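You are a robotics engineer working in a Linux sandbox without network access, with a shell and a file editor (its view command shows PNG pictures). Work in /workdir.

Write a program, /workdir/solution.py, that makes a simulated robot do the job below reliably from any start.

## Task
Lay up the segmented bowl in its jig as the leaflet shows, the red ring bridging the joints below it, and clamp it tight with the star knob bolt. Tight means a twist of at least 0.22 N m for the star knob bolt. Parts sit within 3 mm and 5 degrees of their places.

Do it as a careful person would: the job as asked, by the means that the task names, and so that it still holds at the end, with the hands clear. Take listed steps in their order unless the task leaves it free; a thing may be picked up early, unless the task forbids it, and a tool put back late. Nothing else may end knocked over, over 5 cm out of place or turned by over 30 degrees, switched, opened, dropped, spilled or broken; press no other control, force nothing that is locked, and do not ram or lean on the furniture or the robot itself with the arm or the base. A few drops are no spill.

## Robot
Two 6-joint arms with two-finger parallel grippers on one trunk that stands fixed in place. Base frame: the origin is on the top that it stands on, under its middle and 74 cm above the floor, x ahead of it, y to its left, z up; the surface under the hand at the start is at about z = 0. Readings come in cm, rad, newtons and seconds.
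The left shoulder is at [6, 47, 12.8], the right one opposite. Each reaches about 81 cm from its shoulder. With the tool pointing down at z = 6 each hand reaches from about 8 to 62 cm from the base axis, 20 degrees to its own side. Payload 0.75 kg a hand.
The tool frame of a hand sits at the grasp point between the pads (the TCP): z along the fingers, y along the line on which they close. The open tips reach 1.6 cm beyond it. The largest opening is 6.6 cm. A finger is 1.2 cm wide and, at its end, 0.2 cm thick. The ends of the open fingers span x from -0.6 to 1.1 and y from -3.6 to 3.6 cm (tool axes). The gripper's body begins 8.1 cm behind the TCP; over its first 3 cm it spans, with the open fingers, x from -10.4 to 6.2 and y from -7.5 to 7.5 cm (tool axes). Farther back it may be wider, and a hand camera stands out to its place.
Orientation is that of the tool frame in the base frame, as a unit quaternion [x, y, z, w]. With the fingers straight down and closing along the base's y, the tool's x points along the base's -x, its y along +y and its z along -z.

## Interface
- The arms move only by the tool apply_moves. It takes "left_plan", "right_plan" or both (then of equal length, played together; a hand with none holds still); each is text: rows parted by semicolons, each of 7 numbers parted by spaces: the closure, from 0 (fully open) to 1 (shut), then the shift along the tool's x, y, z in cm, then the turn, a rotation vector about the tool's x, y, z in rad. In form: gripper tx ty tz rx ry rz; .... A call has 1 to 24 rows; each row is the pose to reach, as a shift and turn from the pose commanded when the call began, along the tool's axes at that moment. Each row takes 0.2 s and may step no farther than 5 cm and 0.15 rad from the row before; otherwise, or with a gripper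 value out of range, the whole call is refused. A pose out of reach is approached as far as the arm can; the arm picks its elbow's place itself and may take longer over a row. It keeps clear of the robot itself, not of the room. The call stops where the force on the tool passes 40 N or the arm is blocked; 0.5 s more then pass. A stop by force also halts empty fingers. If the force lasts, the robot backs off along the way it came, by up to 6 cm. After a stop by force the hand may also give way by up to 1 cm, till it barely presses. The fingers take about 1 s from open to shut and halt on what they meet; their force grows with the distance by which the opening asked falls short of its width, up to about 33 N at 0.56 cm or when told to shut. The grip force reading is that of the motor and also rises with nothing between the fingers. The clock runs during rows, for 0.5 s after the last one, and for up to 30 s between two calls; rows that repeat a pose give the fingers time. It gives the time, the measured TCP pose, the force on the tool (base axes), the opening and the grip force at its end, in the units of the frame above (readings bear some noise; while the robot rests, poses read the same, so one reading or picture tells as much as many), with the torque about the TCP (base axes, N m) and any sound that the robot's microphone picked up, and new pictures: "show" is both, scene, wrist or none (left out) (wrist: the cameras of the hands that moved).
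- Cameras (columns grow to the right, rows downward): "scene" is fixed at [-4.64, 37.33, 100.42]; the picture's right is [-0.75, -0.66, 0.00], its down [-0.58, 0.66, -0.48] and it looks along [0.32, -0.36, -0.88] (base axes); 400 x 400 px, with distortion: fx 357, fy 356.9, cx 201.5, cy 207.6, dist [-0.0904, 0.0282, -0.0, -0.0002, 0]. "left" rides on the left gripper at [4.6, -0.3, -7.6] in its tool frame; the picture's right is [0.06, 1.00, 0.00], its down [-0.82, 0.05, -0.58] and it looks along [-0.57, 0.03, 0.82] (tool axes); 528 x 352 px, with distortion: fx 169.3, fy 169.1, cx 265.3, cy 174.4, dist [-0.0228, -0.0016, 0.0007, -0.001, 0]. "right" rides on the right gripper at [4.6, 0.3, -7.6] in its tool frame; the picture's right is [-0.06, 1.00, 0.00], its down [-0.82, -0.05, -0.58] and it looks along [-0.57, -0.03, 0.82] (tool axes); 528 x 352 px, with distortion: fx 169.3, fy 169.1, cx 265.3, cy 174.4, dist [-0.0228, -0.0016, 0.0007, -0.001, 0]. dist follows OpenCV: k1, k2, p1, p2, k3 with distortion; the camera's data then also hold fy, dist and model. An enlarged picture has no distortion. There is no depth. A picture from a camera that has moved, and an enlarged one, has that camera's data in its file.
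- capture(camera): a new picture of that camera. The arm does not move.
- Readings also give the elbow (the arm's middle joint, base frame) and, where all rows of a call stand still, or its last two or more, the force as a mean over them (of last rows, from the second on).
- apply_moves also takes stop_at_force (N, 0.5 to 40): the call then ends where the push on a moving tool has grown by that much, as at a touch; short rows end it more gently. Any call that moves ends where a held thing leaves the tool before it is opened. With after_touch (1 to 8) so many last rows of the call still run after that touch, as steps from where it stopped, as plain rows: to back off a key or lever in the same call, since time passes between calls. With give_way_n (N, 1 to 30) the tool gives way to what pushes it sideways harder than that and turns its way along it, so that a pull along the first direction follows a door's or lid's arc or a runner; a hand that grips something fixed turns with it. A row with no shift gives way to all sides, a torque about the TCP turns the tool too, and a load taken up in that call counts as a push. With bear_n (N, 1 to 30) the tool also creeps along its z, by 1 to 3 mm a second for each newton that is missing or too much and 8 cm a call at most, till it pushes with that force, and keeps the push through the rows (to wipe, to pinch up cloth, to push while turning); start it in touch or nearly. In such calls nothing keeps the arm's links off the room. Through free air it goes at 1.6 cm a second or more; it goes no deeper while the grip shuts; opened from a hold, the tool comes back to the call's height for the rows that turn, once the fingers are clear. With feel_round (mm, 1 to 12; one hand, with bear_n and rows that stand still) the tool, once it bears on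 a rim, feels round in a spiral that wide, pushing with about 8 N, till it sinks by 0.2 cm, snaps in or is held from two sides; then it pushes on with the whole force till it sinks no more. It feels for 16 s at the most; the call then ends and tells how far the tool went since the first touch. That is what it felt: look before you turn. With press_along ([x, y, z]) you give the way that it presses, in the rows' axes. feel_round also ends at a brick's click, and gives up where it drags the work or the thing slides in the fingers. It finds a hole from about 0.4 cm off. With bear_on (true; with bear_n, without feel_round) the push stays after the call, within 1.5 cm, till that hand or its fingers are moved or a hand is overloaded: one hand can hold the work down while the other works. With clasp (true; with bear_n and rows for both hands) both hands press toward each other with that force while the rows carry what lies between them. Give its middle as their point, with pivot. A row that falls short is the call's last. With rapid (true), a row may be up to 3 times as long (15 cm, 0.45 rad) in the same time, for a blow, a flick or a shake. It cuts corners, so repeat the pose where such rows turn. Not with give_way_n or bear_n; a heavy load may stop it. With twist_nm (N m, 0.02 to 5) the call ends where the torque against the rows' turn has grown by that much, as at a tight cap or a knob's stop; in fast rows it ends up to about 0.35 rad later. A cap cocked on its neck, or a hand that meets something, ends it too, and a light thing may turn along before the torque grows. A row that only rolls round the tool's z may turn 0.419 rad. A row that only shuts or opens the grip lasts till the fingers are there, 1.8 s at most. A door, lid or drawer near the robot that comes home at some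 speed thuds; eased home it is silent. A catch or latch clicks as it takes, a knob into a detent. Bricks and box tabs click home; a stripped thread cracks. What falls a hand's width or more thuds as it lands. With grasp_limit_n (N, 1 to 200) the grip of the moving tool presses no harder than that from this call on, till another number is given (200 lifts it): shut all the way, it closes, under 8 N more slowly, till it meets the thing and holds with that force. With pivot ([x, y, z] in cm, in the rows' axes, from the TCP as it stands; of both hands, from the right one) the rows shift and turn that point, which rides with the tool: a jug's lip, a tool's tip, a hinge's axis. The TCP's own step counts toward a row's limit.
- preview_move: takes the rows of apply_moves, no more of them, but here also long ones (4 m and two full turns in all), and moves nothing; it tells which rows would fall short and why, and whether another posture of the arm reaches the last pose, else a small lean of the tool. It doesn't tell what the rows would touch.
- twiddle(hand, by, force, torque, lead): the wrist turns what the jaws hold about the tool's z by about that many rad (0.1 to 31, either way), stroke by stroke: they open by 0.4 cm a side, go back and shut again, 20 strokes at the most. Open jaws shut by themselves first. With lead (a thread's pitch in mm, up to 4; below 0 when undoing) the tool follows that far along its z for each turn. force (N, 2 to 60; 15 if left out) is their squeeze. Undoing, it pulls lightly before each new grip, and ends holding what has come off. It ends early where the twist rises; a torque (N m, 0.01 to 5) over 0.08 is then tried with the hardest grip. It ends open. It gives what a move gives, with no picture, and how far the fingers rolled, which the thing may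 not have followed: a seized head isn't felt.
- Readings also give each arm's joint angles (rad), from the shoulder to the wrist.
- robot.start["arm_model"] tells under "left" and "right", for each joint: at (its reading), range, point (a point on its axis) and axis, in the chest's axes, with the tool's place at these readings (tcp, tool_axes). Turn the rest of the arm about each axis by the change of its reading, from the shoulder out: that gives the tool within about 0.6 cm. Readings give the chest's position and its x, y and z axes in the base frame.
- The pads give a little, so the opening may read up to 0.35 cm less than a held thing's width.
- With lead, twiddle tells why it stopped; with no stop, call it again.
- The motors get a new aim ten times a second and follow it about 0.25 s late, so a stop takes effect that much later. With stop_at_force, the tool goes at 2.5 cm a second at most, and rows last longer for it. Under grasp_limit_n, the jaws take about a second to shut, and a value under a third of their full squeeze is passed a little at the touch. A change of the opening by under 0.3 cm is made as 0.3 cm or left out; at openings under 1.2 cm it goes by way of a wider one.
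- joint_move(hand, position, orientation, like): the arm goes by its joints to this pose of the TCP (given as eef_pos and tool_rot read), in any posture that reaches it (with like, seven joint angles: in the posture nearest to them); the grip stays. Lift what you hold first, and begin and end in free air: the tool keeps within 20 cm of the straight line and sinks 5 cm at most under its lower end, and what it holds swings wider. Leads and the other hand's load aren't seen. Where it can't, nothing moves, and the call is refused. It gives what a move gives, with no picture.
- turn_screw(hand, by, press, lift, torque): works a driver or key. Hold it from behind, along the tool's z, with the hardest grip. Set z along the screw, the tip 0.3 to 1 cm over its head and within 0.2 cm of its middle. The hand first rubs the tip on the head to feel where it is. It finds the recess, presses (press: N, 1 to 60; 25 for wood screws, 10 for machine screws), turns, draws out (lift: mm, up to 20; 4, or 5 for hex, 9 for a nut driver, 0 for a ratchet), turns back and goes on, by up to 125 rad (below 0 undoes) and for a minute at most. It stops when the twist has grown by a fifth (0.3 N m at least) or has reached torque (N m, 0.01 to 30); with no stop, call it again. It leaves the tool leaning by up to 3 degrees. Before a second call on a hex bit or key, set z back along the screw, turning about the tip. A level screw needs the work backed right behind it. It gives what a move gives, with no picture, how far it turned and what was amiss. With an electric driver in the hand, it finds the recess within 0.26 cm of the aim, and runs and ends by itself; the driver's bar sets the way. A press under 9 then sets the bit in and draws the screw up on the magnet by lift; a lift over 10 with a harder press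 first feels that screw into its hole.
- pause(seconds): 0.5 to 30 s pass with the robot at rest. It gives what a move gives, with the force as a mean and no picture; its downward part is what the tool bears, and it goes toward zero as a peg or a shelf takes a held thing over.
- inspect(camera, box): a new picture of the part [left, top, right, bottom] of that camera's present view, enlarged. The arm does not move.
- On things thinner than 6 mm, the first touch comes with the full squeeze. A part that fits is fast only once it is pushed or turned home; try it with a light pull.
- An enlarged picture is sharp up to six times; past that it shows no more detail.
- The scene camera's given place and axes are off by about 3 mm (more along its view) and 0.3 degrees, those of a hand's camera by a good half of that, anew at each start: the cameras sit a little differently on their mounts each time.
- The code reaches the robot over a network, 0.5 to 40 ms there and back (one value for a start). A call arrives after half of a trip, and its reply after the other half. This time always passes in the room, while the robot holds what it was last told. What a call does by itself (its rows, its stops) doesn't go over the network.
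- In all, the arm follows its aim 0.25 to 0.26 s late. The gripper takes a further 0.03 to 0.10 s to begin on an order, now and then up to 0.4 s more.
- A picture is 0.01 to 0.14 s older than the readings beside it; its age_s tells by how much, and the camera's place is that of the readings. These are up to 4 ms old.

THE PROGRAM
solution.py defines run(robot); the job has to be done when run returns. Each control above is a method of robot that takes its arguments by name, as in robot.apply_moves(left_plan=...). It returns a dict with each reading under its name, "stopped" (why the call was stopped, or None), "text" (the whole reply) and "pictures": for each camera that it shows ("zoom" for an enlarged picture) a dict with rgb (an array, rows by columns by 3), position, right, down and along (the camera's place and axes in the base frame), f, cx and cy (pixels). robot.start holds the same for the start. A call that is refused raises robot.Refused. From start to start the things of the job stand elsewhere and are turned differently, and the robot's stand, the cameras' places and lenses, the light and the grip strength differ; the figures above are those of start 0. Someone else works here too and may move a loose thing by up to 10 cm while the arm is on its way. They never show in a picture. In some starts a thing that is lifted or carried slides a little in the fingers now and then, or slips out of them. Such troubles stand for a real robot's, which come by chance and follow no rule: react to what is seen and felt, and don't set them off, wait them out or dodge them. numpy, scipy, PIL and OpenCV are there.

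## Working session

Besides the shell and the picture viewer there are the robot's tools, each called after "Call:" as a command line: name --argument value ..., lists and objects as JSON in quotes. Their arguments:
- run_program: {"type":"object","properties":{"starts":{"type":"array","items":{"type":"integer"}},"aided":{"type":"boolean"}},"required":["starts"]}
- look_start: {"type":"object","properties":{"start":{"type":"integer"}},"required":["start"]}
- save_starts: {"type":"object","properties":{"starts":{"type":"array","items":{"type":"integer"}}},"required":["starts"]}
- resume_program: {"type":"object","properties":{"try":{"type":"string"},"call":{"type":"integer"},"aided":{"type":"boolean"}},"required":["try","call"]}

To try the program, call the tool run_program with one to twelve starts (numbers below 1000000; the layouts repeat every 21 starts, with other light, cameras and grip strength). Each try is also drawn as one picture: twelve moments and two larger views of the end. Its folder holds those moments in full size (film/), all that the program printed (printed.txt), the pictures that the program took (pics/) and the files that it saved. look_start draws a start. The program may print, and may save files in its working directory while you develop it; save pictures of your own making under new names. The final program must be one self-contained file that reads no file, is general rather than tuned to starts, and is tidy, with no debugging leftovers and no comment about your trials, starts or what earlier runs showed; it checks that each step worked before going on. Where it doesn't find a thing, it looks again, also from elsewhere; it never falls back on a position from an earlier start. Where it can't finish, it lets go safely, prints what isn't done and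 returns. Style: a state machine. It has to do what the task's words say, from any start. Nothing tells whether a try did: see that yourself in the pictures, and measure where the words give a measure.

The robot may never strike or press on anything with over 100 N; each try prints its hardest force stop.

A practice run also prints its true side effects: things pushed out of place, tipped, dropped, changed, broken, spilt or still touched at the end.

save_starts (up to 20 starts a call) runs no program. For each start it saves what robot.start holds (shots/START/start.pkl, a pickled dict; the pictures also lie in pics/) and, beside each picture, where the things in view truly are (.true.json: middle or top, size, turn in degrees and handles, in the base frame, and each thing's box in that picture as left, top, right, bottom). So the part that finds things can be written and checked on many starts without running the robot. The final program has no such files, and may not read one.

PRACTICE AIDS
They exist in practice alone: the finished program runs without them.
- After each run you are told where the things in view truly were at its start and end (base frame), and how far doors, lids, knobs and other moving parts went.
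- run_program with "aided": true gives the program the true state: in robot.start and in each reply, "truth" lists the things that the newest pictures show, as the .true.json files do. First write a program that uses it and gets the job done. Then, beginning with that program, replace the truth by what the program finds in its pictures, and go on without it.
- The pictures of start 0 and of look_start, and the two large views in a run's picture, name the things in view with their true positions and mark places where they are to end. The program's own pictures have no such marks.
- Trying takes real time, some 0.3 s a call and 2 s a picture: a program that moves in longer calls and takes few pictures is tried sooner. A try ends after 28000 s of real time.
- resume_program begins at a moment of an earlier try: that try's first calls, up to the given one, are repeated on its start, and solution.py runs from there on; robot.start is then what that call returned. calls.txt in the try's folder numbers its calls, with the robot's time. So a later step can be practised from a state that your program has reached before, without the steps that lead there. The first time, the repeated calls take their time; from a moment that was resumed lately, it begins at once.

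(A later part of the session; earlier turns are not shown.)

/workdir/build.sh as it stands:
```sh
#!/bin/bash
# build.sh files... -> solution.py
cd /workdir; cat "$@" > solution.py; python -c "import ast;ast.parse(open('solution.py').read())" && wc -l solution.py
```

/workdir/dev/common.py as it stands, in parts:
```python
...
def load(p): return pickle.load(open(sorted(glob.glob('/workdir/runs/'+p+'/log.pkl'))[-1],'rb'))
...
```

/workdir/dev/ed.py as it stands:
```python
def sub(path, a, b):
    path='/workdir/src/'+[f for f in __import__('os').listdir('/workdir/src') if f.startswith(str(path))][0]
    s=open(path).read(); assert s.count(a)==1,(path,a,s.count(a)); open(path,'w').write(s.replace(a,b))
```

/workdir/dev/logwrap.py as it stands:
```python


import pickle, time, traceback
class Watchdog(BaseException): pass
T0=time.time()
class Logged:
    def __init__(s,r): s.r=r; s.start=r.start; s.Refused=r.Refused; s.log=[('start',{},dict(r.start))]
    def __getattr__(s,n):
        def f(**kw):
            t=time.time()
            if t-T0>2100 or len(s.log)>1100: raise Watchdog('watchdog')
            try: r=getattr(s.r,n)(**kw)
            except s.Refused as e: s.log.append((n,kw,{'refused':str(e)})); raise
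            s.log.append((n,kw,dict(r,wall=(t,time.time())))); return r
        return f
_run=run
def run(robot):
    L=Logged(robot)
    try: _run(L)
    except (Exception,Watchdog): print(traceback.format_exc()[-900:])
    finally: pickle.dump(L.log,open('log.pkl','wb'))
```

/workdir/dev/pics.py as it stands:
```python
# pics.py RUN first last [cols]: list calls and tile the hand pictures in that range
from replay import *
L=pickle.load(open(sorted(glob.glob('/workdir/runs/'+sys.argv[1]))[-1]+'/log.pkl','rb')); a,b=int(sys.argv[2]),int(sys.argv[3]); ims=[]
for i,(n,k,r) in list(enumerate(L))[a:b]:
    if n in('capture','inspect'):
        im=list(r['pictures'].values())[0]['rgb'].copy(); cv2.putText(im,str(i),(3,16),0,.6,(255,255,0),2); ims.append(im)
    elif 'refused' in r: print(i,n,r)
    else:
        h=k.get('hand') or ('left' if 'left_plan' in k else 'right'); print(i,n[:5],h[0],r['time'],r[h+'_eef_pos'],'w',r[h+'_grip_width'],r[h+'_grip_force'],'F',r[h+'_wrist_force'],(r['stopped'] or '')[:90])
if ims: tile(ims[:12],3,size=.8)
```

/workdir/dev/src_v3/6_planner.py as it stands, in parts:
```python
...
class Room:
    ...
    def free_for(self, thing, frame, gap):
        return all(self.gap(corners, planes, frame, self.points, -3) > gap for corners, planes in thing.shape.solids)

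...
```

```bash
cd /workdir/dev; python - <<'E'
from ed import sub
sub(6,"SKEWS = (0, -14, 14, -25, 25, -33, 33, -39, 39, -44, 44, -49, 49)","SKEWS = (0, -14, 14, -25, 25, -33, 33, -39, 39)")
sub(6,"            if low + high > 0.75 and room.free_for(thing, turned, 0.2):","            if low + high > 0.75 and self.failures[arm, grasp] < 0.3 and room.free_for(thing, turned, 0.2):")
E
cat t24.py; python pics.py '034*' 410 486 | cut -c1-170; python - <<'E'
import pickle
L=pickle.load(open('/workdir/runs/034_start66/log.pkl','rb'))
print(L[477][1]); print(L[477][2]['text'][:1500])
E
```

```text
# offline planner check on all saved layouts (true part places, jig from the start picture)
from common import *
from sim import Sim
for s in map(int,sys.argv[1:]):
    R=Sim(s); J=Job(R); W=J.world
    v=W.find_jig() or None
    if v is None: print(s,'no jig'); continue
    W.things=truth(s); J.steps=leaflet_steps(W.jig); t0=time.time(); out=[]; worst=0
    for t in W.things: t.merit=1
    try:
      while True:
        st=J.choose()
        if st!=J.approach:
            if st==J.search:
                step=next(p for p in J.steps if not all(map(J.is_filled,p))); 
                if step[0].kind in('spacer','bolt','foot'): break
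                for sl in step:
                    if not J.is_filled(sl): t=Thing(sl.kind,sl.pose); t.slot=sl; W.things.append(t); out.append('?')
                continue
            break
        m=J.move; J.busy=m.arm; lean=np.arccos(-(m.source@inv(m.grasp.in_hand))[2,2])/DEG
        sk=wrap(yaw_of(m.source)-yaw_of(m.thing.pose))/DEG; out.append((f"[{sk:.0f}]" .replace("[","[" if m.grasp.opening else "[drag") if m.grasp.use=="slide" else "")+f"{m.thing.kind[0]}{m.arm.name[0].upper()}{lean:.0f}"+('' if m.slot else f"{m.grasp.use[:2] if m.grasp.use=='slide' else ''}*{m.thing.place[0]:.0f},{m.thing.place[1]:.0f}>{m.target[0,3]:.0f},{m.target[1,3]:.0f}")); m.thing.pose=m.target; m.thing.slot=m.slot
        if len(out)>40: break
    except Trouble as e: out.append(str(e))
    print(s,W.jig.place[:2].round(),round(time.time()-t0),' '.join(out))
    if 'brought' in out[-1]:
        P=J.planner; sl=[x for p in J.steps for x in p if not J.is_filled(x)][0]; t=[t for t in W.of_kind(sl.kind) if not t.slot][0]; print(t.place,[(a.name,round(np.sqrt(g.cost)*40),round(c,1)) for (a,g),(c,_) in P.picks(t).items()],sl.pose[:3,3],[(a.name,round(np.sqrt(g.cost)*40),round(c,1)) for (a,g),(c,_) in P.seats(sl).items()])
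410 apply r 693.9 [51.83, -39.33, 7.83] w 3.95 33.0 F [0.5, 0.0, -1.1] 
411 apply r 699.3 [35.36, -10.55, 22.48] w 3.95 32.8 F [3.5, 1.5, 0.2] 
412 apply r 701.4 [32.37, -8.05, 24.13] w 3.95 33.2 F [2.6, 1.7, -0.8] 
414 apply r 703.3 [32.32, -7.9, 23.11] w 3.95 33.3 F [0.3, -0.5, 0.5] 
416 apply r 705.1 [32.29, -7.91, 22.42] w 3.95 33.5 F [-0.1, -0.5, 0.3] 
417 apply r 706.4 [32.51, -7.93, 21.39] w 3.95 33.8 F [0.9, 0.9, 0.7] 
418 apply r 707.7 [32.49, -7.94, 20.78] w 3.95 32.5 F [0.6, -0.1, 0.9] 
419 apply r 709.0 [32.49, -8.01, 19.71] w 3.95 33.5 F [0.1, 0.1, -0.3] 
420 apply r 710.6 [32.59, -7.94, 17.07] w 3.95 32.6 F [0.0, -0.3, 0.8] 
421 apply r 711.9 [32.63, -7.93, 14.45] w 3.95 33.5 F [0.7, 0.6, 0.6] 
422 apply r 713.2 [32.83, -7.91, 13.49] w 3.95 33.1 F [-0.6, -1.0, 4.3] 
423 apply r 714.1 [32.84, -7.92, 13.3] w 5.64 0.0 F [-0.1, -0.6, 1.7] 
424 apply r 715.9 [33.83, -14.31, 16.01] w 5.64 0.0 F [2.8, 0.9, -1.4] 
427 apply r 722.5 [31.24, -7.14, 16.14] w 5.36 0.0 F [-2.2, -3.0, 0.0] 
428 apply r 723.3 [31.28, -7.14, 16.14] w 5.36 0.1 F [-2.8, -2.8, -1.1] 
431 apply r 726.6 [31.14, -7.2, 12.57] w 5.36 0.2 F [0.9, 0.9, 1.7] 
432 apply r 728.5 [31.03, -7.18, 12.32] w 5.36 0.0 F [-0.7, -0.4, 0.4] 
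433 apply r 730.4 [31.01, -7.23, 12.28] w 3.84 6.8 F [-2.0, -2.1, -0.5] 
434 apply r 736.2 [31.14, -7.28, 12.19] w 3.84 6.8 F [-0.7, -3.0, 1.0] 
435 apply r 737.5 [31.02, -7.17, 12.18] w 5.43 0.0 F [0.2, -0.1, -0.1] 
436 apply r 740.8 [30.92, -7.14, 12.16] w 5.43 0.1 F [-0.5, -0.3, 0.4] 
437 apply r 742.7 [31.06, -7.23, 12.1] w 3.82 8.8 F [0.7, 0.1, 2.4] 
438 apply r 747.3 [31.15, -7.25, 12.02] w 3.82 9.2 F [0.8, 0.3, 3.3] 
439 apply r 748.2 [31.0, -7.2, 12.01] w 5.42 0.0 F [1.0, 0.7, 0.6] 
440 apply r 751.6 [30.96, -7.17, 11.98] w 5.42 0.1 F [-1.0, -0.8, -0.3] 
441 apply r 753.7 [31.05, -7.24, 11.98] w 3.72 8.8 F [-0.1, -0.4, 1.4] 
442 apply r 757.4 [31.17, -7.2, 11.91] w 3.7 8.7 F [0.6, 0.5, 0.2] 
443 apply r 758.3 [31.01, -7.11, 11.89] w 5.4 0.1 F [-0.5, 0.0, 0.2] 
444 apply r 761.6 [30.93, -7.13, 11.9] w 5.4 0.1 F [0.1, 0.2, -0.7] 
445 apply r 763.6 [31.0, -7.24, 11.91] w 3.5 5.8 F [-1.4, -3.1, -0.2] 
446 apply r 765.9 [31.18, -7.12, 11.89] w 3.33 7.4 F [0.3, 0.4, 1.2] stopped in row 7 (right hand): the held thing left the tool; the commanded pose is now the
447 apply r 767.0 [31.18, -7.12, 11.9] w 5.43 0.1 F [-1.5, -1.4, -0.1] 
448 apply r 768.6 [31.27, -7.03, 16.29] w 5.43 0.1 F [-0.6, 1.8, -2.0] 
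449 joint r 769.3 [31.16, -7.13, 16.34] w 5.43 0.1 F [-1.3, -2.5, -1.6] 
450 apply r 771.2 [31.27, -7.11, 16.12] w 5.43 0.1 F [-1.4, -2.3, -0.4] 
453 apply r 774.5 [31.11, -6.96, 12.59] w 5.43 0.1 F [0.7, 0.6, 2.1] 
454 apply r 775.8 [31.13, -7.1, 12.37] w 5.43 0.1 F [3.7, 4.6, 0.1] 
455 apply r 777.7 [31.11, -7.15, 12.44] w 5.43 0.0 F [3.0, 3.5, 0.8] 
456 apply r 780.0 [31.19, -7.18, 12.48] w 3.72 8.5 F [2.4, 3.6, 0.0] 
457 apply r 783.4 [31.16, -6.93, 12.47] w 3.51 6.5 F [4.2, 5.2, -0.2] 
458 apply r 784.3 [31.0, -7.15, 12.48] w 5.42 0.0 F [-0.9, 0.0, -1.4] 
459 apply r 787.6 [31.02, -7.15, 12.56] w 5.42 0.2 F [-0.7, -0.7, -1.0] 
460 apply r 789.5 [31.14, -7.21, 12.56] w 3.65 7.9 F [1.9, 0.9, 1.3] 
461 apply r 795.2 [31.16, -7.28, 12.54] w 3.5 8.8 F [0.5, 1.6, 3.2] 
462 apply r 796.2 [31.1, -7.15, 12.56] w 5.4 0.0 F [1.9, 2.7, 0.7] 
463 apply r 799.5 [30.98, -7.22, 12.63] w 5.4 0.1 F [0.7, 1.2, -1.1] 
464 apply r 801.4 [31.12, -7.21, 12.65] w 3.67 8.5 F [2.2, 3.1, -0.3] 
465 apply r 806.3 [31.14, -7.19, 12.61] w 3.5 8.5 F [1.6, 3.4, 0.0] 
466 apply r 807.4 [31.12, -7.18, 12.62] w 5.4 0.0 F [1.9, 2.4, 0.5] 
467 apply r 810.8 [31.0, -7.2, 12.69] w 5.4 0.0 F [0.3, 0.0, -1.4] 
468 apply r 812.7 [31.09, -7.22, 12.68] w 3.69 9.0 F [2.0, 2.4, 0.0] 
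469 apply r 816.7 [31.35, -7.18, 12.71] w 3.5 7.8 F [1.1, 2.3, 1.7] stopped in row 12 (right hand): the torque grew by the amount asked; the commanded pose is
470 apply r 817.6 [31.33, -7.22, 12.71] w 5.4 0.1 F [-1.1, -1.6, -0.8] 
471 apply r 819.2 [31.33, -7.13, 17.13] w 5.4 0.1 F [-0.6, 0.0, -1.7] 
472 joint r 819.9 [31.35, -7.14, 17.14] w 5.4 0.0 F [-0.1, -0.2, -0.5] 
473 apply r 822.6 [31.19, -6.99, 16.18] w 5.4 0.1 F [0.1, -0.5, 0.6] 
476 apply r 825.1 [31.12, -7.1, 12.62] w 5.4 0.1 F [0.9, 0.7, 1.0] 
477 twidd r 840.9 [31.21, -7.24, 12.57] w 5.4 0.0 F [0.4, 1.8, 0.4] the twist at the wrist rose to the torque asked for
478 apply r 842.5 [31.26, -7.1, 16.89] w 5.4 0.2 F [0.0, 1.0, -1.6] 
479 joint r 843.2 [31.18, -7.18, 16.91] w 5.4 0.1 F [-0.2, 0.6, 0.5] 
480 apply r 848.7 [30.34, -5.37, 20.05] w 5.4 0.1 F [-1.7, -4.9, -1.6] 
481 apply r 849.6 [30.24, -5.33, 20.13] w 5.4 0.1 F [-0.2, 0.7, 1.6] 
483 apply r 853.6 [33.24, -15.4, 17.98] w 5.4 0.1 F [2.9, 1.6, 0.8] 
485 apply r 857.6 [25.13, -44.36, 24.13] w 5.4 0.0 F [1.4, 0.7, 2.0] 
{'hand': 'right', 'by': 6, 'force': 15, 'torque': 0.36, 'lead': 1.25}
time: 840.9
left_eef_pos: [25.42, 47.66, 24.0]
left_tool_rot: [0.015, 0.999, 0.034, -0.03]
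left_wrist_force: [0.3, 0.1, 0.4]
left_mean force: [0.18, 0.03, -0.04]
left_wrist_torque: [0.0, 0.0, 0.02]
left_grip_width: 6.17
left_grip_force: 0.2
left_joint angles: [0.035, -0.506, 0.0, 2.012, -0.068, 1.698, -0.002]
left_elbow: [-3.31, 47.3, 41.9]
right_eef_pos: [31.21, -7.24, 12.57]
right_tool_rot: [-0.588, 0.809, 0.029, -0.016]
right_wrist_force: [0.4, 1.8, 0.4]
right_mean force: [0.52, 0.91, 0.17]
right_wrist_torque: [-0.06, 0.07, 0.01]
right_grip_width: 5.4
right_grip_force: 0.0
right_joint angles: [0.979, 0.422, 0.0, 1.325, 0.066, 1.405, -0.29]
right_elbow: [15.9, -32.28, 37.7]
chest position: [-0.01, 0.0, 12.81]
chest axes: [[1.0, 0.0, 0.0], [0.0, 1.0, 0.0], [0.0, 0.0, 1.0]]
fingers rolled: 0.628
strokes: 2
stopped: the twist at the wrist rose to the torque asked for
```

View /workdir/v/a.png

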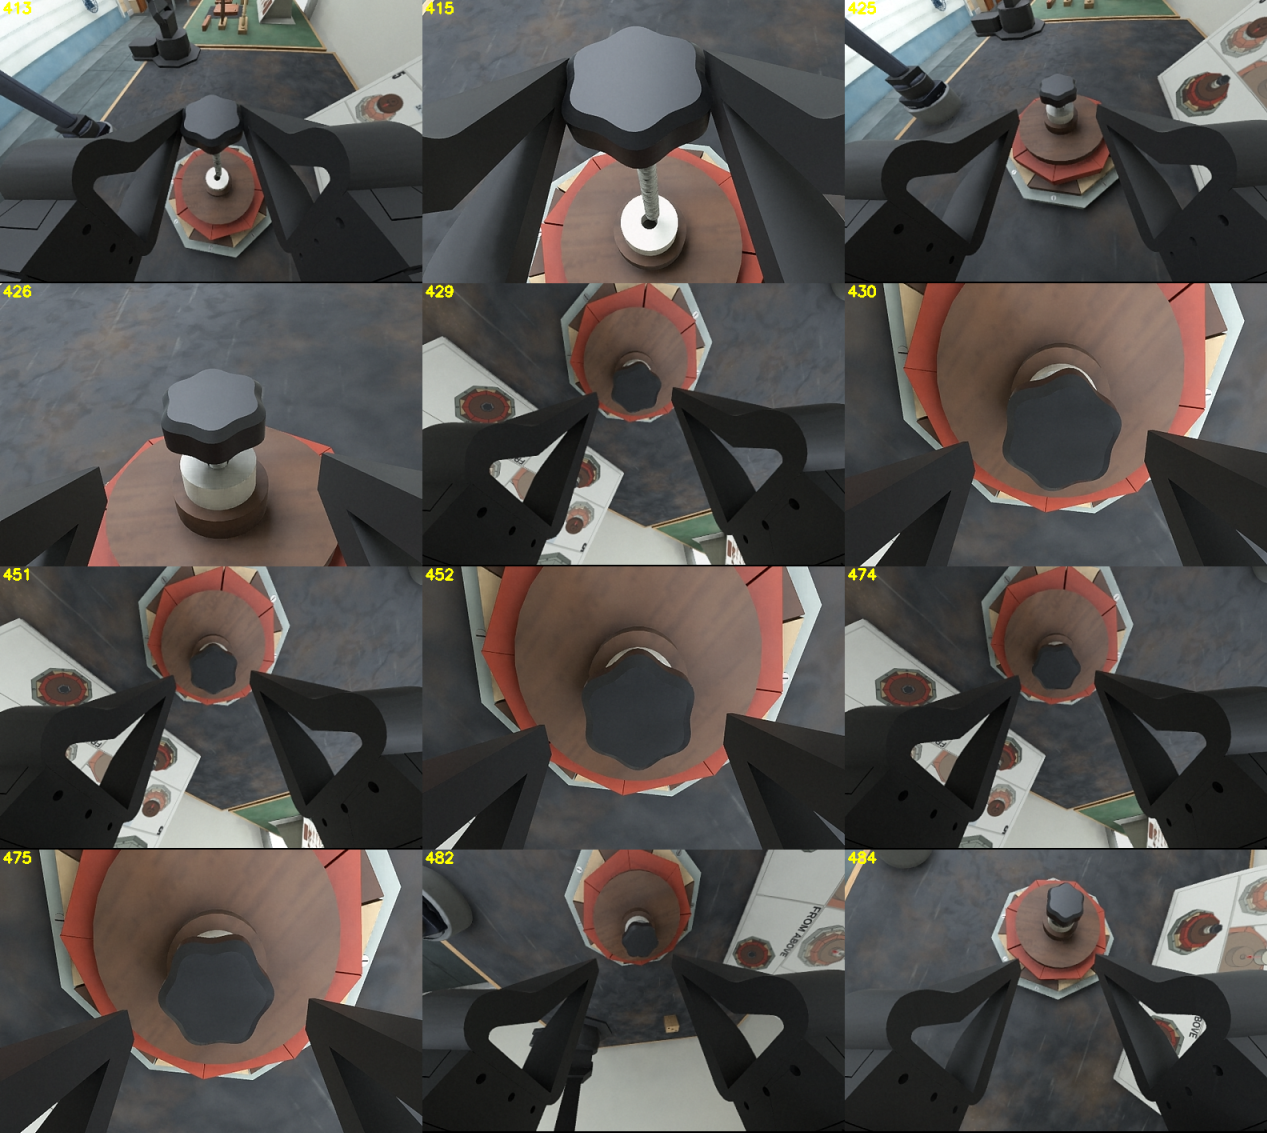

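```bash
cd /workdir; ./build.sh src/*.py dev/logwrap.py; cd dev; (OMP_NUM_THREADS=1 OPENBLAS_NUM_THREADS=1 nohup timeout 1500 python t24.py 3 13 15 18 19 0 1 2 4 5 6 7 8 9 10 11 12 14 16 17 > t24.out 2>&1 &)
```

```text
2095 solution.py
```

Call:
run_program --starts '[59]'

```text
start 59: the program ran to its end; ended at 766 s after 508 calls; force stops 0; side effects: none; picture: runs/035_start59/film.png
truly, at the start (base frame, cm): dark segment middle [34.0, 28.3, 1.0], turned 72.0 degrees; pale segment middle [55.8, -33.1, 1.0], turned -139.0 degrees; dark segment middle [52.6, 44.0, 1.0], turned -50.0 degrees; pale segment middle [54.6, 32.5, 1.0], turned 104.0 degrees; dark segment middle [41.7, -18.1, 1.0], turned 153.0 degrees; pale segment middle [42.5, 26.1, 1.0], turned -19.0 degrees; dark segment middle [37.9, -29.4, 1.0], turned 151.0 degrees; pale segment middle [32.9, -13.1, 1.0], turned -89.0 degrees; red segment middle [43.4, 16.5, 1.0], turned 33.0 degrees; red segment middle [10.4, 12.6, 1.0], turned -30.0 degrees; red segment middle [5.2, 21.0, 1.0], turned 58.0 degrees; red segment middle [10.9, -8.2, 1.0], turned -120.0 degrees; red segment middle [42.4, 38.3, 1.0], turned 113.0 degrees; red segment middle [20.7, -17.5, 1.0], turned 69.0 degrees; red segment middle [43.5, -9.4, 1.0], turned 65.0 degrees; red segment middle [46.9, 5.2, 1.0], turned -12.0 degrees
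truly, at the end (base frame, cm): dark segment middle [31.5, 10.0, 2.6], turned 90.0 degrees; pale segment middle [36.5, -1.9, 2.6], turned -45.0 degrees; dark segment middle [38.5, 2.9, 2.6], turned 0.0 degrees; pale segment middle [26.6, 7.9, 2.6], turned 135.0 degrees; dark segment middle [31.5, -4.0, 2.6], turned -90.0 degrees; pale segment middle [36.5, 7.9, 2.6], turned 45.0 degrees; dark segment middle [24.5, 2.9, 2.6], turned -180.0 degrees; pale segment middle [26.6, -1.9, 2.6], turned -135.0 degrees; red segment middle [33.8, 8.6, 4.6], turned 67.0 degrees; red segment middle [37.0, 0.8, 4.6], turned -22.0 degrees; red segment middle [29.1, 8.5, 4.6], turned 112.0 degrees; red segment middle [29.2, -2.5, 4.6], turned -113.0 degrees; red segment middle [26.0, 5.3, 4.6], turned 157.0 degrees; red segment middle [26.0, 0.8, 4.6], turned -158.0 degrees; red segment middle [33.8, -2.4, 4.6], turned -67.0 degrees; red segment middle [37.0, 5.3, 4.6], turned 23.0 degrees
reach_knob: the knob cannot be made out
reach_knob: the knob cannot be made out
reach_knob: the knob cannot be made out
reach_knob: the knob cannot be made out
reach_knob: the knob cannot be made out
reach_knob: the knob cannot be made out
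reach_knob: the knob cannot be made out
reach_knob: the knob cannot be made out
reach_knob: the knob cannot be made out
reach_knob: the knob cannot be made out
reach_knob: the knob cannot be made out
reach_knob: the knob cannot be made out
reach_knob: the knob cannot be made out
reach_knob: the knob cannot be made out
reach_knob: the knob cannot be made out
reach_knob: the knob cannot be made out
reach_knob: the knob cannot be made out
reach_knob: the knob cannot be made out
reach_knob: the knob cannot be made out
reach_knob: the knob cannot be made out
reach_knob: the knob cannot be made out
reach_knob: the knob cannot be made out
reach_knob: the knob cannot be made out
reach_knob: the knob cannot be made out
reach_knob: the knob cannot be made out
reach_knob: the knob cannot be made out
reach_knob: the knob cannot be made out
reach_knob: the knob cannot be made out
reach_knob: the knob cannot be made out
reach_knob: the knob cannot be made out
reach_knob: the knob cannot be made out
Not done: 1 bolt part(s) not in place.
Not done: the bowl is not clamped.
```

```bash
cd /workdir/dev; cat t24.out | cut -c1-260; python - <<'E'
import pickle
L=pickle.load(open('/workdir/runs/035_start59/log.pkl','rb'))
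print([(i,n) for i,(n,k,r) in enumerate(L) if n=='inspect'][:14])
E
```

```text
3 [31. -6.] 29 dL12 dL12 dR12 dR0 pR0 pR12 pR0 pL12 rL12 rL12 rL12 rR0 rR12 rR0 rL24 [drag0]rR25sl*8,-33>12,-35 [drag0]rR48sl*12,-35>12,-30 rR0
13 [31.  3.] 18 dR0 dL0 dL0 [drag0]dR25sl*8,-27>7,-22 [33]dR40sl*7,-22>7,-22 dR24 pR12 pR12 pL12 pR24 rR0 rR0 rR0 rL12 rL0 rL0 rR12 [25]rL16sl*48,1>44,-2 rR12*44,-2>23,-9 rR12
15 [32. -7.] 9 dL0 dR0 dR12 dR12 pR0 pL0 pR12 [33]pL24sl*59,21>59,21 pL24*59,21>26,6 pL12 rL0 rR0 rR12 rR0 rR24 rL12 rL12 rR0
18 [32.  2.] 11 dR0 dR12 dL0 dL12 pR0 pL12 pL24 pR12 rR0 rR12 rR12 rL0 rL0 rL12 rR30*56,-24>20,-6 rL0 [-39]rL32sl*18,38>18,39 rL12*18,39>20,12 rL0
19 [32. -7.] 12 dL0 dL12 dR0*44,-5>32,-24 dR0 dR30*56,-35>32,-24 dR0 pR0 pL12 pL12 pR0 rR0 rR12 rR12 rL0 rL12 rL12 [-25]rL16sl*14,2>14,1 rL24 [33]rR16sl*8,-30>8,-30 rR24
0 [32. -7.] 9 dR0 dR0 dL0 dR24 pR12 pR0 pR12 pL24 rL0 rL12 rR12 rR12 rR12 rR24 rL12 ? fL15
1 [32. -8.] 9 dR0 dR0 dL0 dL24 pR0 pR0 pL12 pL12 rL0 rR12 rR12 rR0 rL12 rL24 rL24 [39]rR56sl*8,-31>8,-32 rR24
2 [31. -6.] 12 dR0 dR24 dR24 [-33]dL32sl*6,23>6,23 dL24 pL0 pR0 pR0 [-33]pR24sl*22,-48>22,-48 pR24 rR12 rR0 rR0 rR12 rR0 rR0 rL0 rR12
4 [27. -3.] 26 dR0 dR12 dR0 dL12 pL0 pL0 pR12 [drag0]pR30sl*7,-32>4,-28 [25]pR32sl*4,-28>4,-31 pR36*4,-31>38,-15 pR0 rR0 rL0 rL0 rL12 rL36 rR36 [-39]rL32sl*10,8>11,10 rL24*11,10>23,12 rL0 [-39]rR32sl*7,-23>7,-23 rR24*7,-23>29,-18 rR0
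5 [32. -8.] 8 dR12 dR12 dR12 [-39]dR24sl*7,-26>7,-26 dR24 pR0 pR12 pL0 pL12 rL12 rR12 rR0 rR12 rR12 rR0 rL0 rL12
6 no jig
7 [27.  3.] 16 dR0 dR12 dL12 [39]dL48sl*3,18>3,17 dL36*3,17>20,18 dL0 pL0 pL12 pR12 [drag0]pR30sl*7,-24>5,-20 [39]pR48sl*5,-20>4,-20 pR24 rR12 rL0 rL0 rL0 rR12 rR12 rR24 [-25]rL24sl*11,7>8,10 rL24*8,10>23,18 rL0
8 [32. -7.] 9 dR0 dR0 dR0 dL0 pL0 pR0 pR0 pL12 rL12 rL12 rL0 rR0 rR12 rR12 [-25]rR8sl*14,-12>14,-12 rR12 [14]rL24sl*13,11>13,11 rL12
9 [32.  4.] 8 dR0 dR0 dL0 dL12 pL0 pL0 pR12 pL36 rL0 rL0 rL0 rR0 rR12 rR12 rR24 rL12
10 [32.  3.] 7 dR0 dR12 dL12 dR12 pR0 pR0 pL0 pL0 rL0 rL0 rL0 rL12 rR0 rR12 rR0 rR12
11 [32.  3.] 7 dR0 dR0 dL0 dL12 pL12 pR12 pR0 pL12 rL0 rL0 rL12 rL24 rR0 rR12 [-39]rR32sl*21,-44>20,-43 rR24 ? fL0
12 [33. -3.] 8 dR0 dR12 dL0 dL12 pL0 pL12 pR0 pR0 rR0 rR12 rR12 rL0 rL0 rL12 rR12 [-33]rL32sl*12,-5>12,-5 rR24
14 [32. -7.] 6 dL12 dL12 dR36 [25]dR24sl*48,-15>48,-15 dR0 pR0 pR12 pL12 pL0 rL12 rR0 rR12 rR0 rR12 rR12 rL12 rL36
16 [31. -7.] 8 dL0 dR0 dR0 dL12 pL0 pR12 pR24 [25]pR24sl*20,-50>20,-50 pR24*20,-50>32,-21 pR0 rR12 rR0 rR12 rR12 rL12 rL0 rR0 rL0*29,6>32,9 rL12
17 [32.  3.] 7 dL0 dL0 dR0 dR0 pR0 pR0 pL0 pL24 rL0 rL0 rR0 rR0 rR24 rL36 rL24 rR30*47,5>44,-6 rR24
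[(6, 'inspect'), (8, 'inspect'), (9, 'inspect'), (10, 'inspect'), (11, 'inspect'), (12, 'inspect'), (13, 'inspect'), (14, 'inspect'), (15, 'inspect'), (24, 'inspect'), (32, 'inspect'), (371, 'inspect'), (382, 'inspect'), (386, 'inspect')]
```

```bash
cd /workdir; cat src/5_world.py
```

```text
# -------------------------------------------------------------------------------------------- world

TABLE_AHEAD, TABLE_BEHIND, TABLE_ASIDE, LEAFLET_AHEAD = 39.5, 38.0, 61.0, 20.5
ROBOT_FEET = [((0, 0), 5.0), ((6, 47), 10.5), ((6, -47), 10.5)]
FINGER_BOX, PLAIN_VIEW = (180, 95, 350, 235), 28
PROBE = Shape().cylinder(5, 0, 1.5).coloured_at(polygon(0.5, 8), 1.5)


def kinds_of(tint):
    """The kinds of thing that can have this tint."""
    redder, yellower, lighter = tint
    if redder > 0.4:
        return ["red"]
    kinds = ["dark", "foot"] if lighter < 0.58 and redder > 0.05 else []
    if lighter > 0.25 and redder + yellower > 0.2:
        kinds.append("block")
    if lighter > 0.58:
        kinds += ["pale", "spacer"] if redder + yellower < 0.25 else ["pale"]
    return kinds


class World:
    """What is known of the bench. The jig's place, as it is first seen, is the datum."""

    def __init__(self, link):
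        self.link, self.jig, self.leaflet = link, None, None
        self.things, self.lost, self.unseen, self.rejections = [], [], [], Counter()

    def all(self):
        return [self.jig, self.leaflet, *self.things]

    def all_but(self, thing):
        return [other for other in self.all() if other is not thing]

    def of_kind(self, kind):
        return [thing for thing in self.things if thing.kind == kind]

    def occupant(self, slot):
        return next((thing for thing in self.things if thing.slot is slot), None)

    def missing(self):
        return WANTED - Counter(thing.kind for thing in self.things)

    def on_table(self, points, margin=0.0):
        """Which points lie over the open part of the table."""
        x, y, _ = np.moveaxis(points - self.jig.place, -1, 0)
        free = (x < TABLE_AHEAD - 1 - margin) & (x > margin - TABLE_BEHIND) & (abs(y) < TABLE_ASIDE - 1 - margin)
        x, y, _ = np.moveaxis(points - self.leaflet.place, -1, 0)
        free &= (x < -margin) | (abs(y) > 21 + margin)
        for centre, radius in ROBOT_FEET:
            free &= norm(points[..., :2] - centre, axis=-1) > radius + margin
        return free

    def forget_views(self):
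        """Counts the whole table as not yet seen from a hand."""
        spots = self.jig.place + list(itertools.product((-24, -9, 6, 21), range(-49, 50, 14), [0]))
        self.unseen = list(spots[self.on_table(spots)])

    def picture(self, arm=None, box=None):
        """A new view from a hand's camera, or else the scene camera, enlarged if a box is given."""
        camera = arm.name if arm else "scene"
        if box is None:
            return View(self.link.call("capture", camera=camera)["pictures"][camera], arm)
        return View(self.link.call("inspect", camera=camera, box=[int(v) for v in box])["pictures"]["zoom"], arm)

    def enlarge(self, view, centre, half):
        """A new, enlarged view of the square of table round this point, or None if it is out of view."""
        box = view.box(extrude(polygon(half * np.sqrt(2), 4, EIGHTH) + centre[:2], 0, 3))
        return self.picture(view.arm, box) if min(box[2:] - box[:2]) > 15 else None

    def find_jig(self, arm=None):
        """Looks for the jig, and the leaflet behind it. Tells whether they were found."""
        view = self.picture(arm)
        ground = view.plan(RIM)
        near = (abs(ground[..., 0] - 30) < 22) & (abs(ground[..., 1]) < 35) & (view.blind == 0)
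        bright = np.uint8(near & (view.light > np.median(view.light[near]) + 0.6))
        merit, jig = max((view.match("jig", seed, 7) for seed in view.seeds(bright, RIM, 4)),
                         key=lambda found: found[0], default=(0, None))
        close = merit > 0.5 and self.enlarge(view, jig.place, 14)
        if not close:
            return False
        _, jig = close.match("jig", jig.place, 1.5)
        if (close.fit([jig], reaches=(10, 6, 4, 3, 2), camera=bool(arm))[0] or 0) < 0.4:
            return False
        self.jig = Thing("jig", level(*jig.place, wrap(yaw_of(jig.pose), EIGHTH)), FIXED)
        self.leaflet = Thing("leaflet", self.jig.pose @ shift(LEAFLET_AHEAD), spread(1.5, 1.5, 0, 0, 0, 0.02))
        return True

    def scan(self):
        """Goes over the whole table in enlarged pieces of the scene camera's view."""
        view = self.picture()
        view.fit([self.leaflet], reaches=(8, 6, 4, 3))
        for x, y in itertools.product((-17, 13), (-45, -15, 15, 45)):
            piece = self.enlarge(view, self.jig.place + [x, y, 0], 18)
            if piece:
                self.discover(piece)

    def look(self, arm, held=None, box=None, doubted=()):
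        """Takes a hand's picture, and corrects both the arm and the places of the things by it. Parts in
        the jig count as fixed, unless they are doubted."""
        view = self.picture(arm, box)
        things = [t for t in (self.jig, *self.things) if t is not held and view.scale(t.place) > 3.5]
        before = [thing.pose for thing in things]
        if held:
            held.pose = view.tool @ held.in_hand
        others = [self.leaflet, *[held] * bool(held)]
        with doubting(doubted):
            view.support = dict(zip(things, view.fit(things, others, camera=True)))
        for thing, old, (points, _, _) in zip(things, before, view.visible_edges(things, others)):
            if (view.support[thing] or 0) < 0.45 or len(points) < PLAIN_VIEW:
                thing.pose = old
        if max(filter(None, view.support.values()), default=0) > 0.55:
            arm.learn(view.pose, view.doubt)
        else:
            view.pose, view.doubt = arm.camera()
        return view

    def confirm(self, view, thing):
        """Tells whether a close view shows the thing where it should lie, or else well enough nearby.
        While things of a kind keep being rejected, less and less is asked of them."""
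        support, believed = view.support.get(thing) or 0, thing.pose
        if support < 0.9 and not thing.astray:
            nearby = view.match(thing.kind, thing.place, 2.5)[1].pose
            if thing.kind == "bolt":
                starts = [shift(*aside) @ start for start in (believed, nearby) for aside in [(), *polygon(0.45, 6)]]
                support = self.fit_bolt(view, thing, starts, LOOSE, (6, 4, 3, 2, 2)) + 0.1
            elif (better := view.best_fit(thing, [nearby], self.all_but(thing), (4, 3, 2))) > support + 0.03:
                support = max(support, better - 0.2)
            else:
                thing.pose = believed
        support += 0.06 * min(self.rejections[thing.kind], 3)
        there = support > 0.6 and (thing.astray or support + view.standout(thing)[0] / 2 > 1)
        self.rejections[thing.kind] = 0 if there else self.rejections[thing.kind] + 1
        thing.merit = 1.0
        self.discover(view)
        if not there:
            self.lose(thing)
        return there

    def lose(self, thing):
        if thing in self.things:
            self.things.remove(thing)
            self.lost.append(thing)

    def review(self, views, things):
        """Sees anew how these parts sit in the jig. One that does not show there counts as lost."""
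        for thing in things:
            others, before = self.all_but(thing), thing.pose
            clear = [view for view in views if len(view.visible_edges([thing], others)[0][0]) >= PLAIN_VIEW]
            with doubting([thing]):
                if clear and max(view.best_fit(thing, [thing.pose, before], others) for view in clear) < 0.55:
                    thing.pose = before
                    self.lose(thing)

    def weigh_up(self, view, held):
        """Finds how the held thing lies between the fingers. Tells whether it could."""
        axes = np.kron(np.eye(2), view.tool[:3, :3])
        held.doubt = axes @ GRIPPED @ axes.T
        slides = itertools.product((0, 0.25, -0.25), (0, 0.6), (0, 0.6, -0.6))
        starts = [view.tool @ shift(x, 0, z) @ turn(Y * angle) @ held.in_hand for angle, z, x in slides]
        found = view.best_fit(held, starts) > 0.5
        if found:
            held.in_hand = inv(view.tool) @ held.pose
        return found

    def fit_bolt(self, view, bolt, starts, doubt, reaches):
        """Fits the bolt with the lobes of its knob, at any turn of them. Returns its share of edges."""
        star = Thing("bolt", bolt.pose, doubt, STAR_BOLT)
        starts = [start @ turn(Z * phase * DEG) for start in starts for phase in range(0, 60, 10)]
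        support = view.best_fit(star, starts, self.all_but(bolt), reaches)
        if support > 0.4:
            bolt.pose = star.pose @ turn(-Z * yaw_of(inv(bolt.pose) @ star.pose))
        return support

    def sight_bolt(self, view, bolt, starts):
        """Fits the upright bolt in an enlarged view. Tells whether it was found."""
        return self.fit_bolt(view, bolt, starts, UPRIGHT, (12, 9, 6, 4, 3, 2)) > 0.68

    def sight_knob(self, arm, bolt):
        """Finds how high the bolt stands in the stack. Tells whether it stands there at all."""
        view = self.look(arm)
        view = self.look(arm, box=view.box(apply(self.jig.pose, extrude(polygon(3.5, 8), STACK - 1, STACK + 4)), 15))
        return self.sight_bolt(view, bolt, [self.jig.pose @ shift(z=CLAMPED + z) for z in np.arange(-0.1, 1.3, 0.22)])

    def sight_fingers(self, arm):
        """Corrects the camera's seat on the hand by where it sees the fingertips. Tells if it did."""
        view = self.picture(arm, FINGER_BOX)
        view.blind[:] = 0
        tips = Thing("fingertips", view.tool, spread(0.3, 0.3, 0.3, 0.002, 0.002, 0.002), fingertip_shape(view.opening))
        starts = [view.tool @ shift(*offset) for offset in itertools.product((0, -0.25, 0.25), repeat=3)]
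        found = view.best_fit(tips, starts, reaches=(16, 12, 8, 5, 3, 2)) > 0.75
        if found:
            arm.remount(inv(tips.pose) @ view.pose)
        return found

    def discover(self, view):
        """Adds the things that the view shows on the table, and that are not known or not as well."""
        ground = view.plan(1.5)
        table = np.uint8(self.on_table(ground) & (view.blind == 0))
        if view.arm:
            table &= norm(ground - view.eye, axis=-1) < 50
            self.unseen = [spot for spot in self.unseen if norm(spot - view.eye) > 42
                           or not view.shows(spot + extrude(polygon(9, 8), 0, 2), self.leaflet.solids()).all()]
        for thing in self.all():
            if thing.merit > 0.85:
                view.paint(table, thing)
        if table.sum() < 2000:
            return
        warmer, lighter = relief(view.warmth, table, 0.2), relief(view.light, table, 0.45)
        patches = table & np.uint8(warmer + 0.4 * lighter.clip(0) > 0.2)
        for seed in view.seeds(patches, 1.5, 1.5):
            kinds = kinds_of(view.tint(Thing("foot", level(*seed[:2], 0, 0), shape=PROBE)))
            self.admit(view, patches, [view.match(kind, seed, 5 if kind == "foot" else 2.5) for kind in kinds])
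        if not any(bolt.merit > 0.75 for bolt in self.of_kind("bolt")):
            patches = table & np.uint8(lighter < -0.2)
            for seed in itertools.islice(view.seeds(patches, 2, 1.0), 12):
                self.admit(view, patches, [view.match("bolt", seed, 1.25)])

    def admit(self, view, patches, matches):
        """Takes the best of these matches as a thing, if it is good and no better one lies there."""
        things = [thing for merit, thing in matches if merit > 0.5 and self.appraise(view, thing)]
        best = max(things, key=lambda thing: thing.merit, default=None)
        if best:
            view.paint(patches, best)
            rivals = [t for t in self.things if overlap(t, best) or t.kind == best.kind and WANTED[t.kind] == 1]
            if all(rival.merit < best.merit for rival in rivals):
                self.things = [thing for thing in self.things if thing not in rivals] + [best]

    def appraise(self, view, thing):
        """Fits a thing on the table to the view, and tells whether it is really there."""
        view.fit([thing], reaches=(4, 3, 2))
        beside_jig = norm((thing.corners() - self.jig.place)[:, :2], axis=1).min() > 9.5
        thing.merit = view.standout(thing)[0] * (beside_jig and self.on_table(thing.place, 2.5))
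        if thing.kind == "bolt":
            return thing.merit > 0.65
        return thing.merit > 0.72 and thing.kind in kinds_of(view.tint(thing))


@contextlib.contextmanager
def doubting(things):
    """Lets these parts in the jig be fitted anew for a while."""
    for thing in things:
        thing.doubt = SET_DOWN
    try:
        yield
    finally:
        for thing in things:
            thing.doubt = FIXED


def relief(channel, table, mottle):
    """How far each pixel's value lies above that of the table round it."""
    channel = channel - np.median(channel[table > 0])
    weight = np.float32(table * (np.abs(channel) < mottle))
    total, count = (cv2.blur(cv2.blur(image, (61, 61)), (61, 61)) for image in (channel * weight, weight))
    return channel - total / (count + 1e-3)


def overlap(thing, other, margin=1.0):
    """Whether two things would take up the same room."""
    return any(outside(planes, a.corners().mean(axis=0)) < margin for a, b in ((thing, other), (other, thing))
               for planes in b.solids())


# Parts that have fallen or were knocked can lie anyhow. Several views vote on which bits of the room
# hold the part's colour, and the poses that gather the most votes are fitted to the edges.

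VOXEL = 0.4
UPS = unit(np.array([(np.sin(tilt) * x, np.sin(tilt) * y, np.cos(tilt)) for tilt in np.arange(0, 121, 15) * DEG
                     for x, y in polygon(1, max(1, 4 * round(6 * np.sin(tilt))))]))
TILTS = [rot(unit(np.cross(up, Z)) * np.arccos(up[2])) for up in UPS]
ATTITUDES = np.array([rot(Z * yaw) @ tilt for yaw in np.arange(0, 360, 15) * DEG for tilt in TILTS])
SAME_COLOUR = [{"red"}, {"dark", "foot"}, {"pale", "block"}, {"spacer", "jig", "bolt"}]


def may_be(kind, red, green, blue):
    """Which colours, given as logarithms against the table's, a face of this kind can have."""
    redder, yellower = red - green, green - blue
    if kind == "red":
        return redder > 0.43
    if kind in ("dark", "foot"):
        return (redder > np.maximum(0.13, 0.8 * yellower)) & (redder < 0.45) & (green < 0.58)
    if kind == "pale":
        return (redder < 0.25) & (red - blue > 0.12) & ((green > 0.55) | (yellower > np.maximum(0.16, 1.2 * redder)))
    return (red - blue < 0.15) & (green > 0.4 if kind == "spacer" else abs(green) > 0.2)


def votes_of(world, view, kind, points):
    """For each point: 1 where the view shows this kind's colour and nothing known explains it, 0 where
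    something does or the point is not in view, and -1 where it shows another colour."""
    ground = view.plan(0)
    table = np.uint8(world.on_table(ground) & (view.blind == 0))
    unexplained = np.ones_like(table)
    for thing in world.all():
        view.paint(table, thing)
        if any({kind, thing.kind} <= group for group in SAME_COLOUR) or thing is world.leaflet:
            view.paint(unexplained, thing, 0)
    colour = view.colour - np.median(view.colour[table > 0], axis=0)
    votes = np.where(may_be(kind, *np.moveaxis(colour, -1, 0)), unexplained, -1.0)
    pixels = view.project(points)
    return sample(np.float32(votes), pixels) * view.open_to(pixels)


def likely_poses(world, views, kind, near):
    """The poses near this place in which a thing of this kind gathers the most votes."""
    corner, counts = np.r_[near[:2] - 18, -6], np.int32(np.array([36, 36, 21]) / VOXEL)
    points = corner + VOXEL * np.moveaxis(np.indices(counts), 0, -1)
    room = (points[..., 2] > 0) & world.on_table(points) & (abs(points - corner - [18, 18, 8]) < [15, 15, 9]).all(axis=-1)
    for thing in (world.jig, *world.things):
        for planes in thing.solids():
            box = room & ((points > thing.corners().min(axis=0)) & (points < thing.corners().max(axis=0))).all(axis=-1)
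            room[box] = outside(planes, points[box]) > -0.1
    votes = np.full(counts, -1.5, np.float32)
    votes[room] = np.mean([votes_of(world, view, kind, points[room]) for view in views], axis=0)
    bulk = SHAPES[kind].filling()
    middle = bulk.mean(axis=0)
    centres = np.argsort(gaussian_filter(votes.clip(0), 0.3 * bulk.std(axis=0).max() / VOXEL + 1), axis=None)[-500:]
    found = []
    for axes in ATTITUDES:
        offsets = np.int32(np.round((bulk - middle) @ axes.T / VOXEL)) @ [counts[1] * counts[2], counts[2], 1]
        merits = votes.take(centres[:, None] + offsets, mode="clip").mean(axis=1)
        found.append((merits.max(), pose(axes, points.reshape(-1, 3)[centres[merits.argmax()]] - axes @ middle)))
    return [frame for merit, frame in sorted(found, key=lambda item: -item[0])[:120] if merit > 0]


def find_stray(world, views, kind, near):
    """A thing of this kind that lies anyhow near this place and is not yet known, or None."""
    others = [thing for thing in (world.jig, *world.things) if norm((thing.place - near)[:2]) < 25]
    strays = [Thing(kind, frame, ASTRAY) for frame in likely_poses(world, views, kind, near)]
    for reaches, kept in (((5, 3, 2), 15), ((4, 3, 2), 15), ((2,), 15)):
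        for stray in strays:
            stray.merit = np.mean([view.fit([stray], others, reaches)[0] or 0.4 for view in views])
        strays = sorted(strays, key=lambda stray: -stray.merit)[:kept]
    return next((stray for stray in strays if stray.merit > 0.72 and not any(overlap(stray, t, -0.3) for t in others)), None)
```

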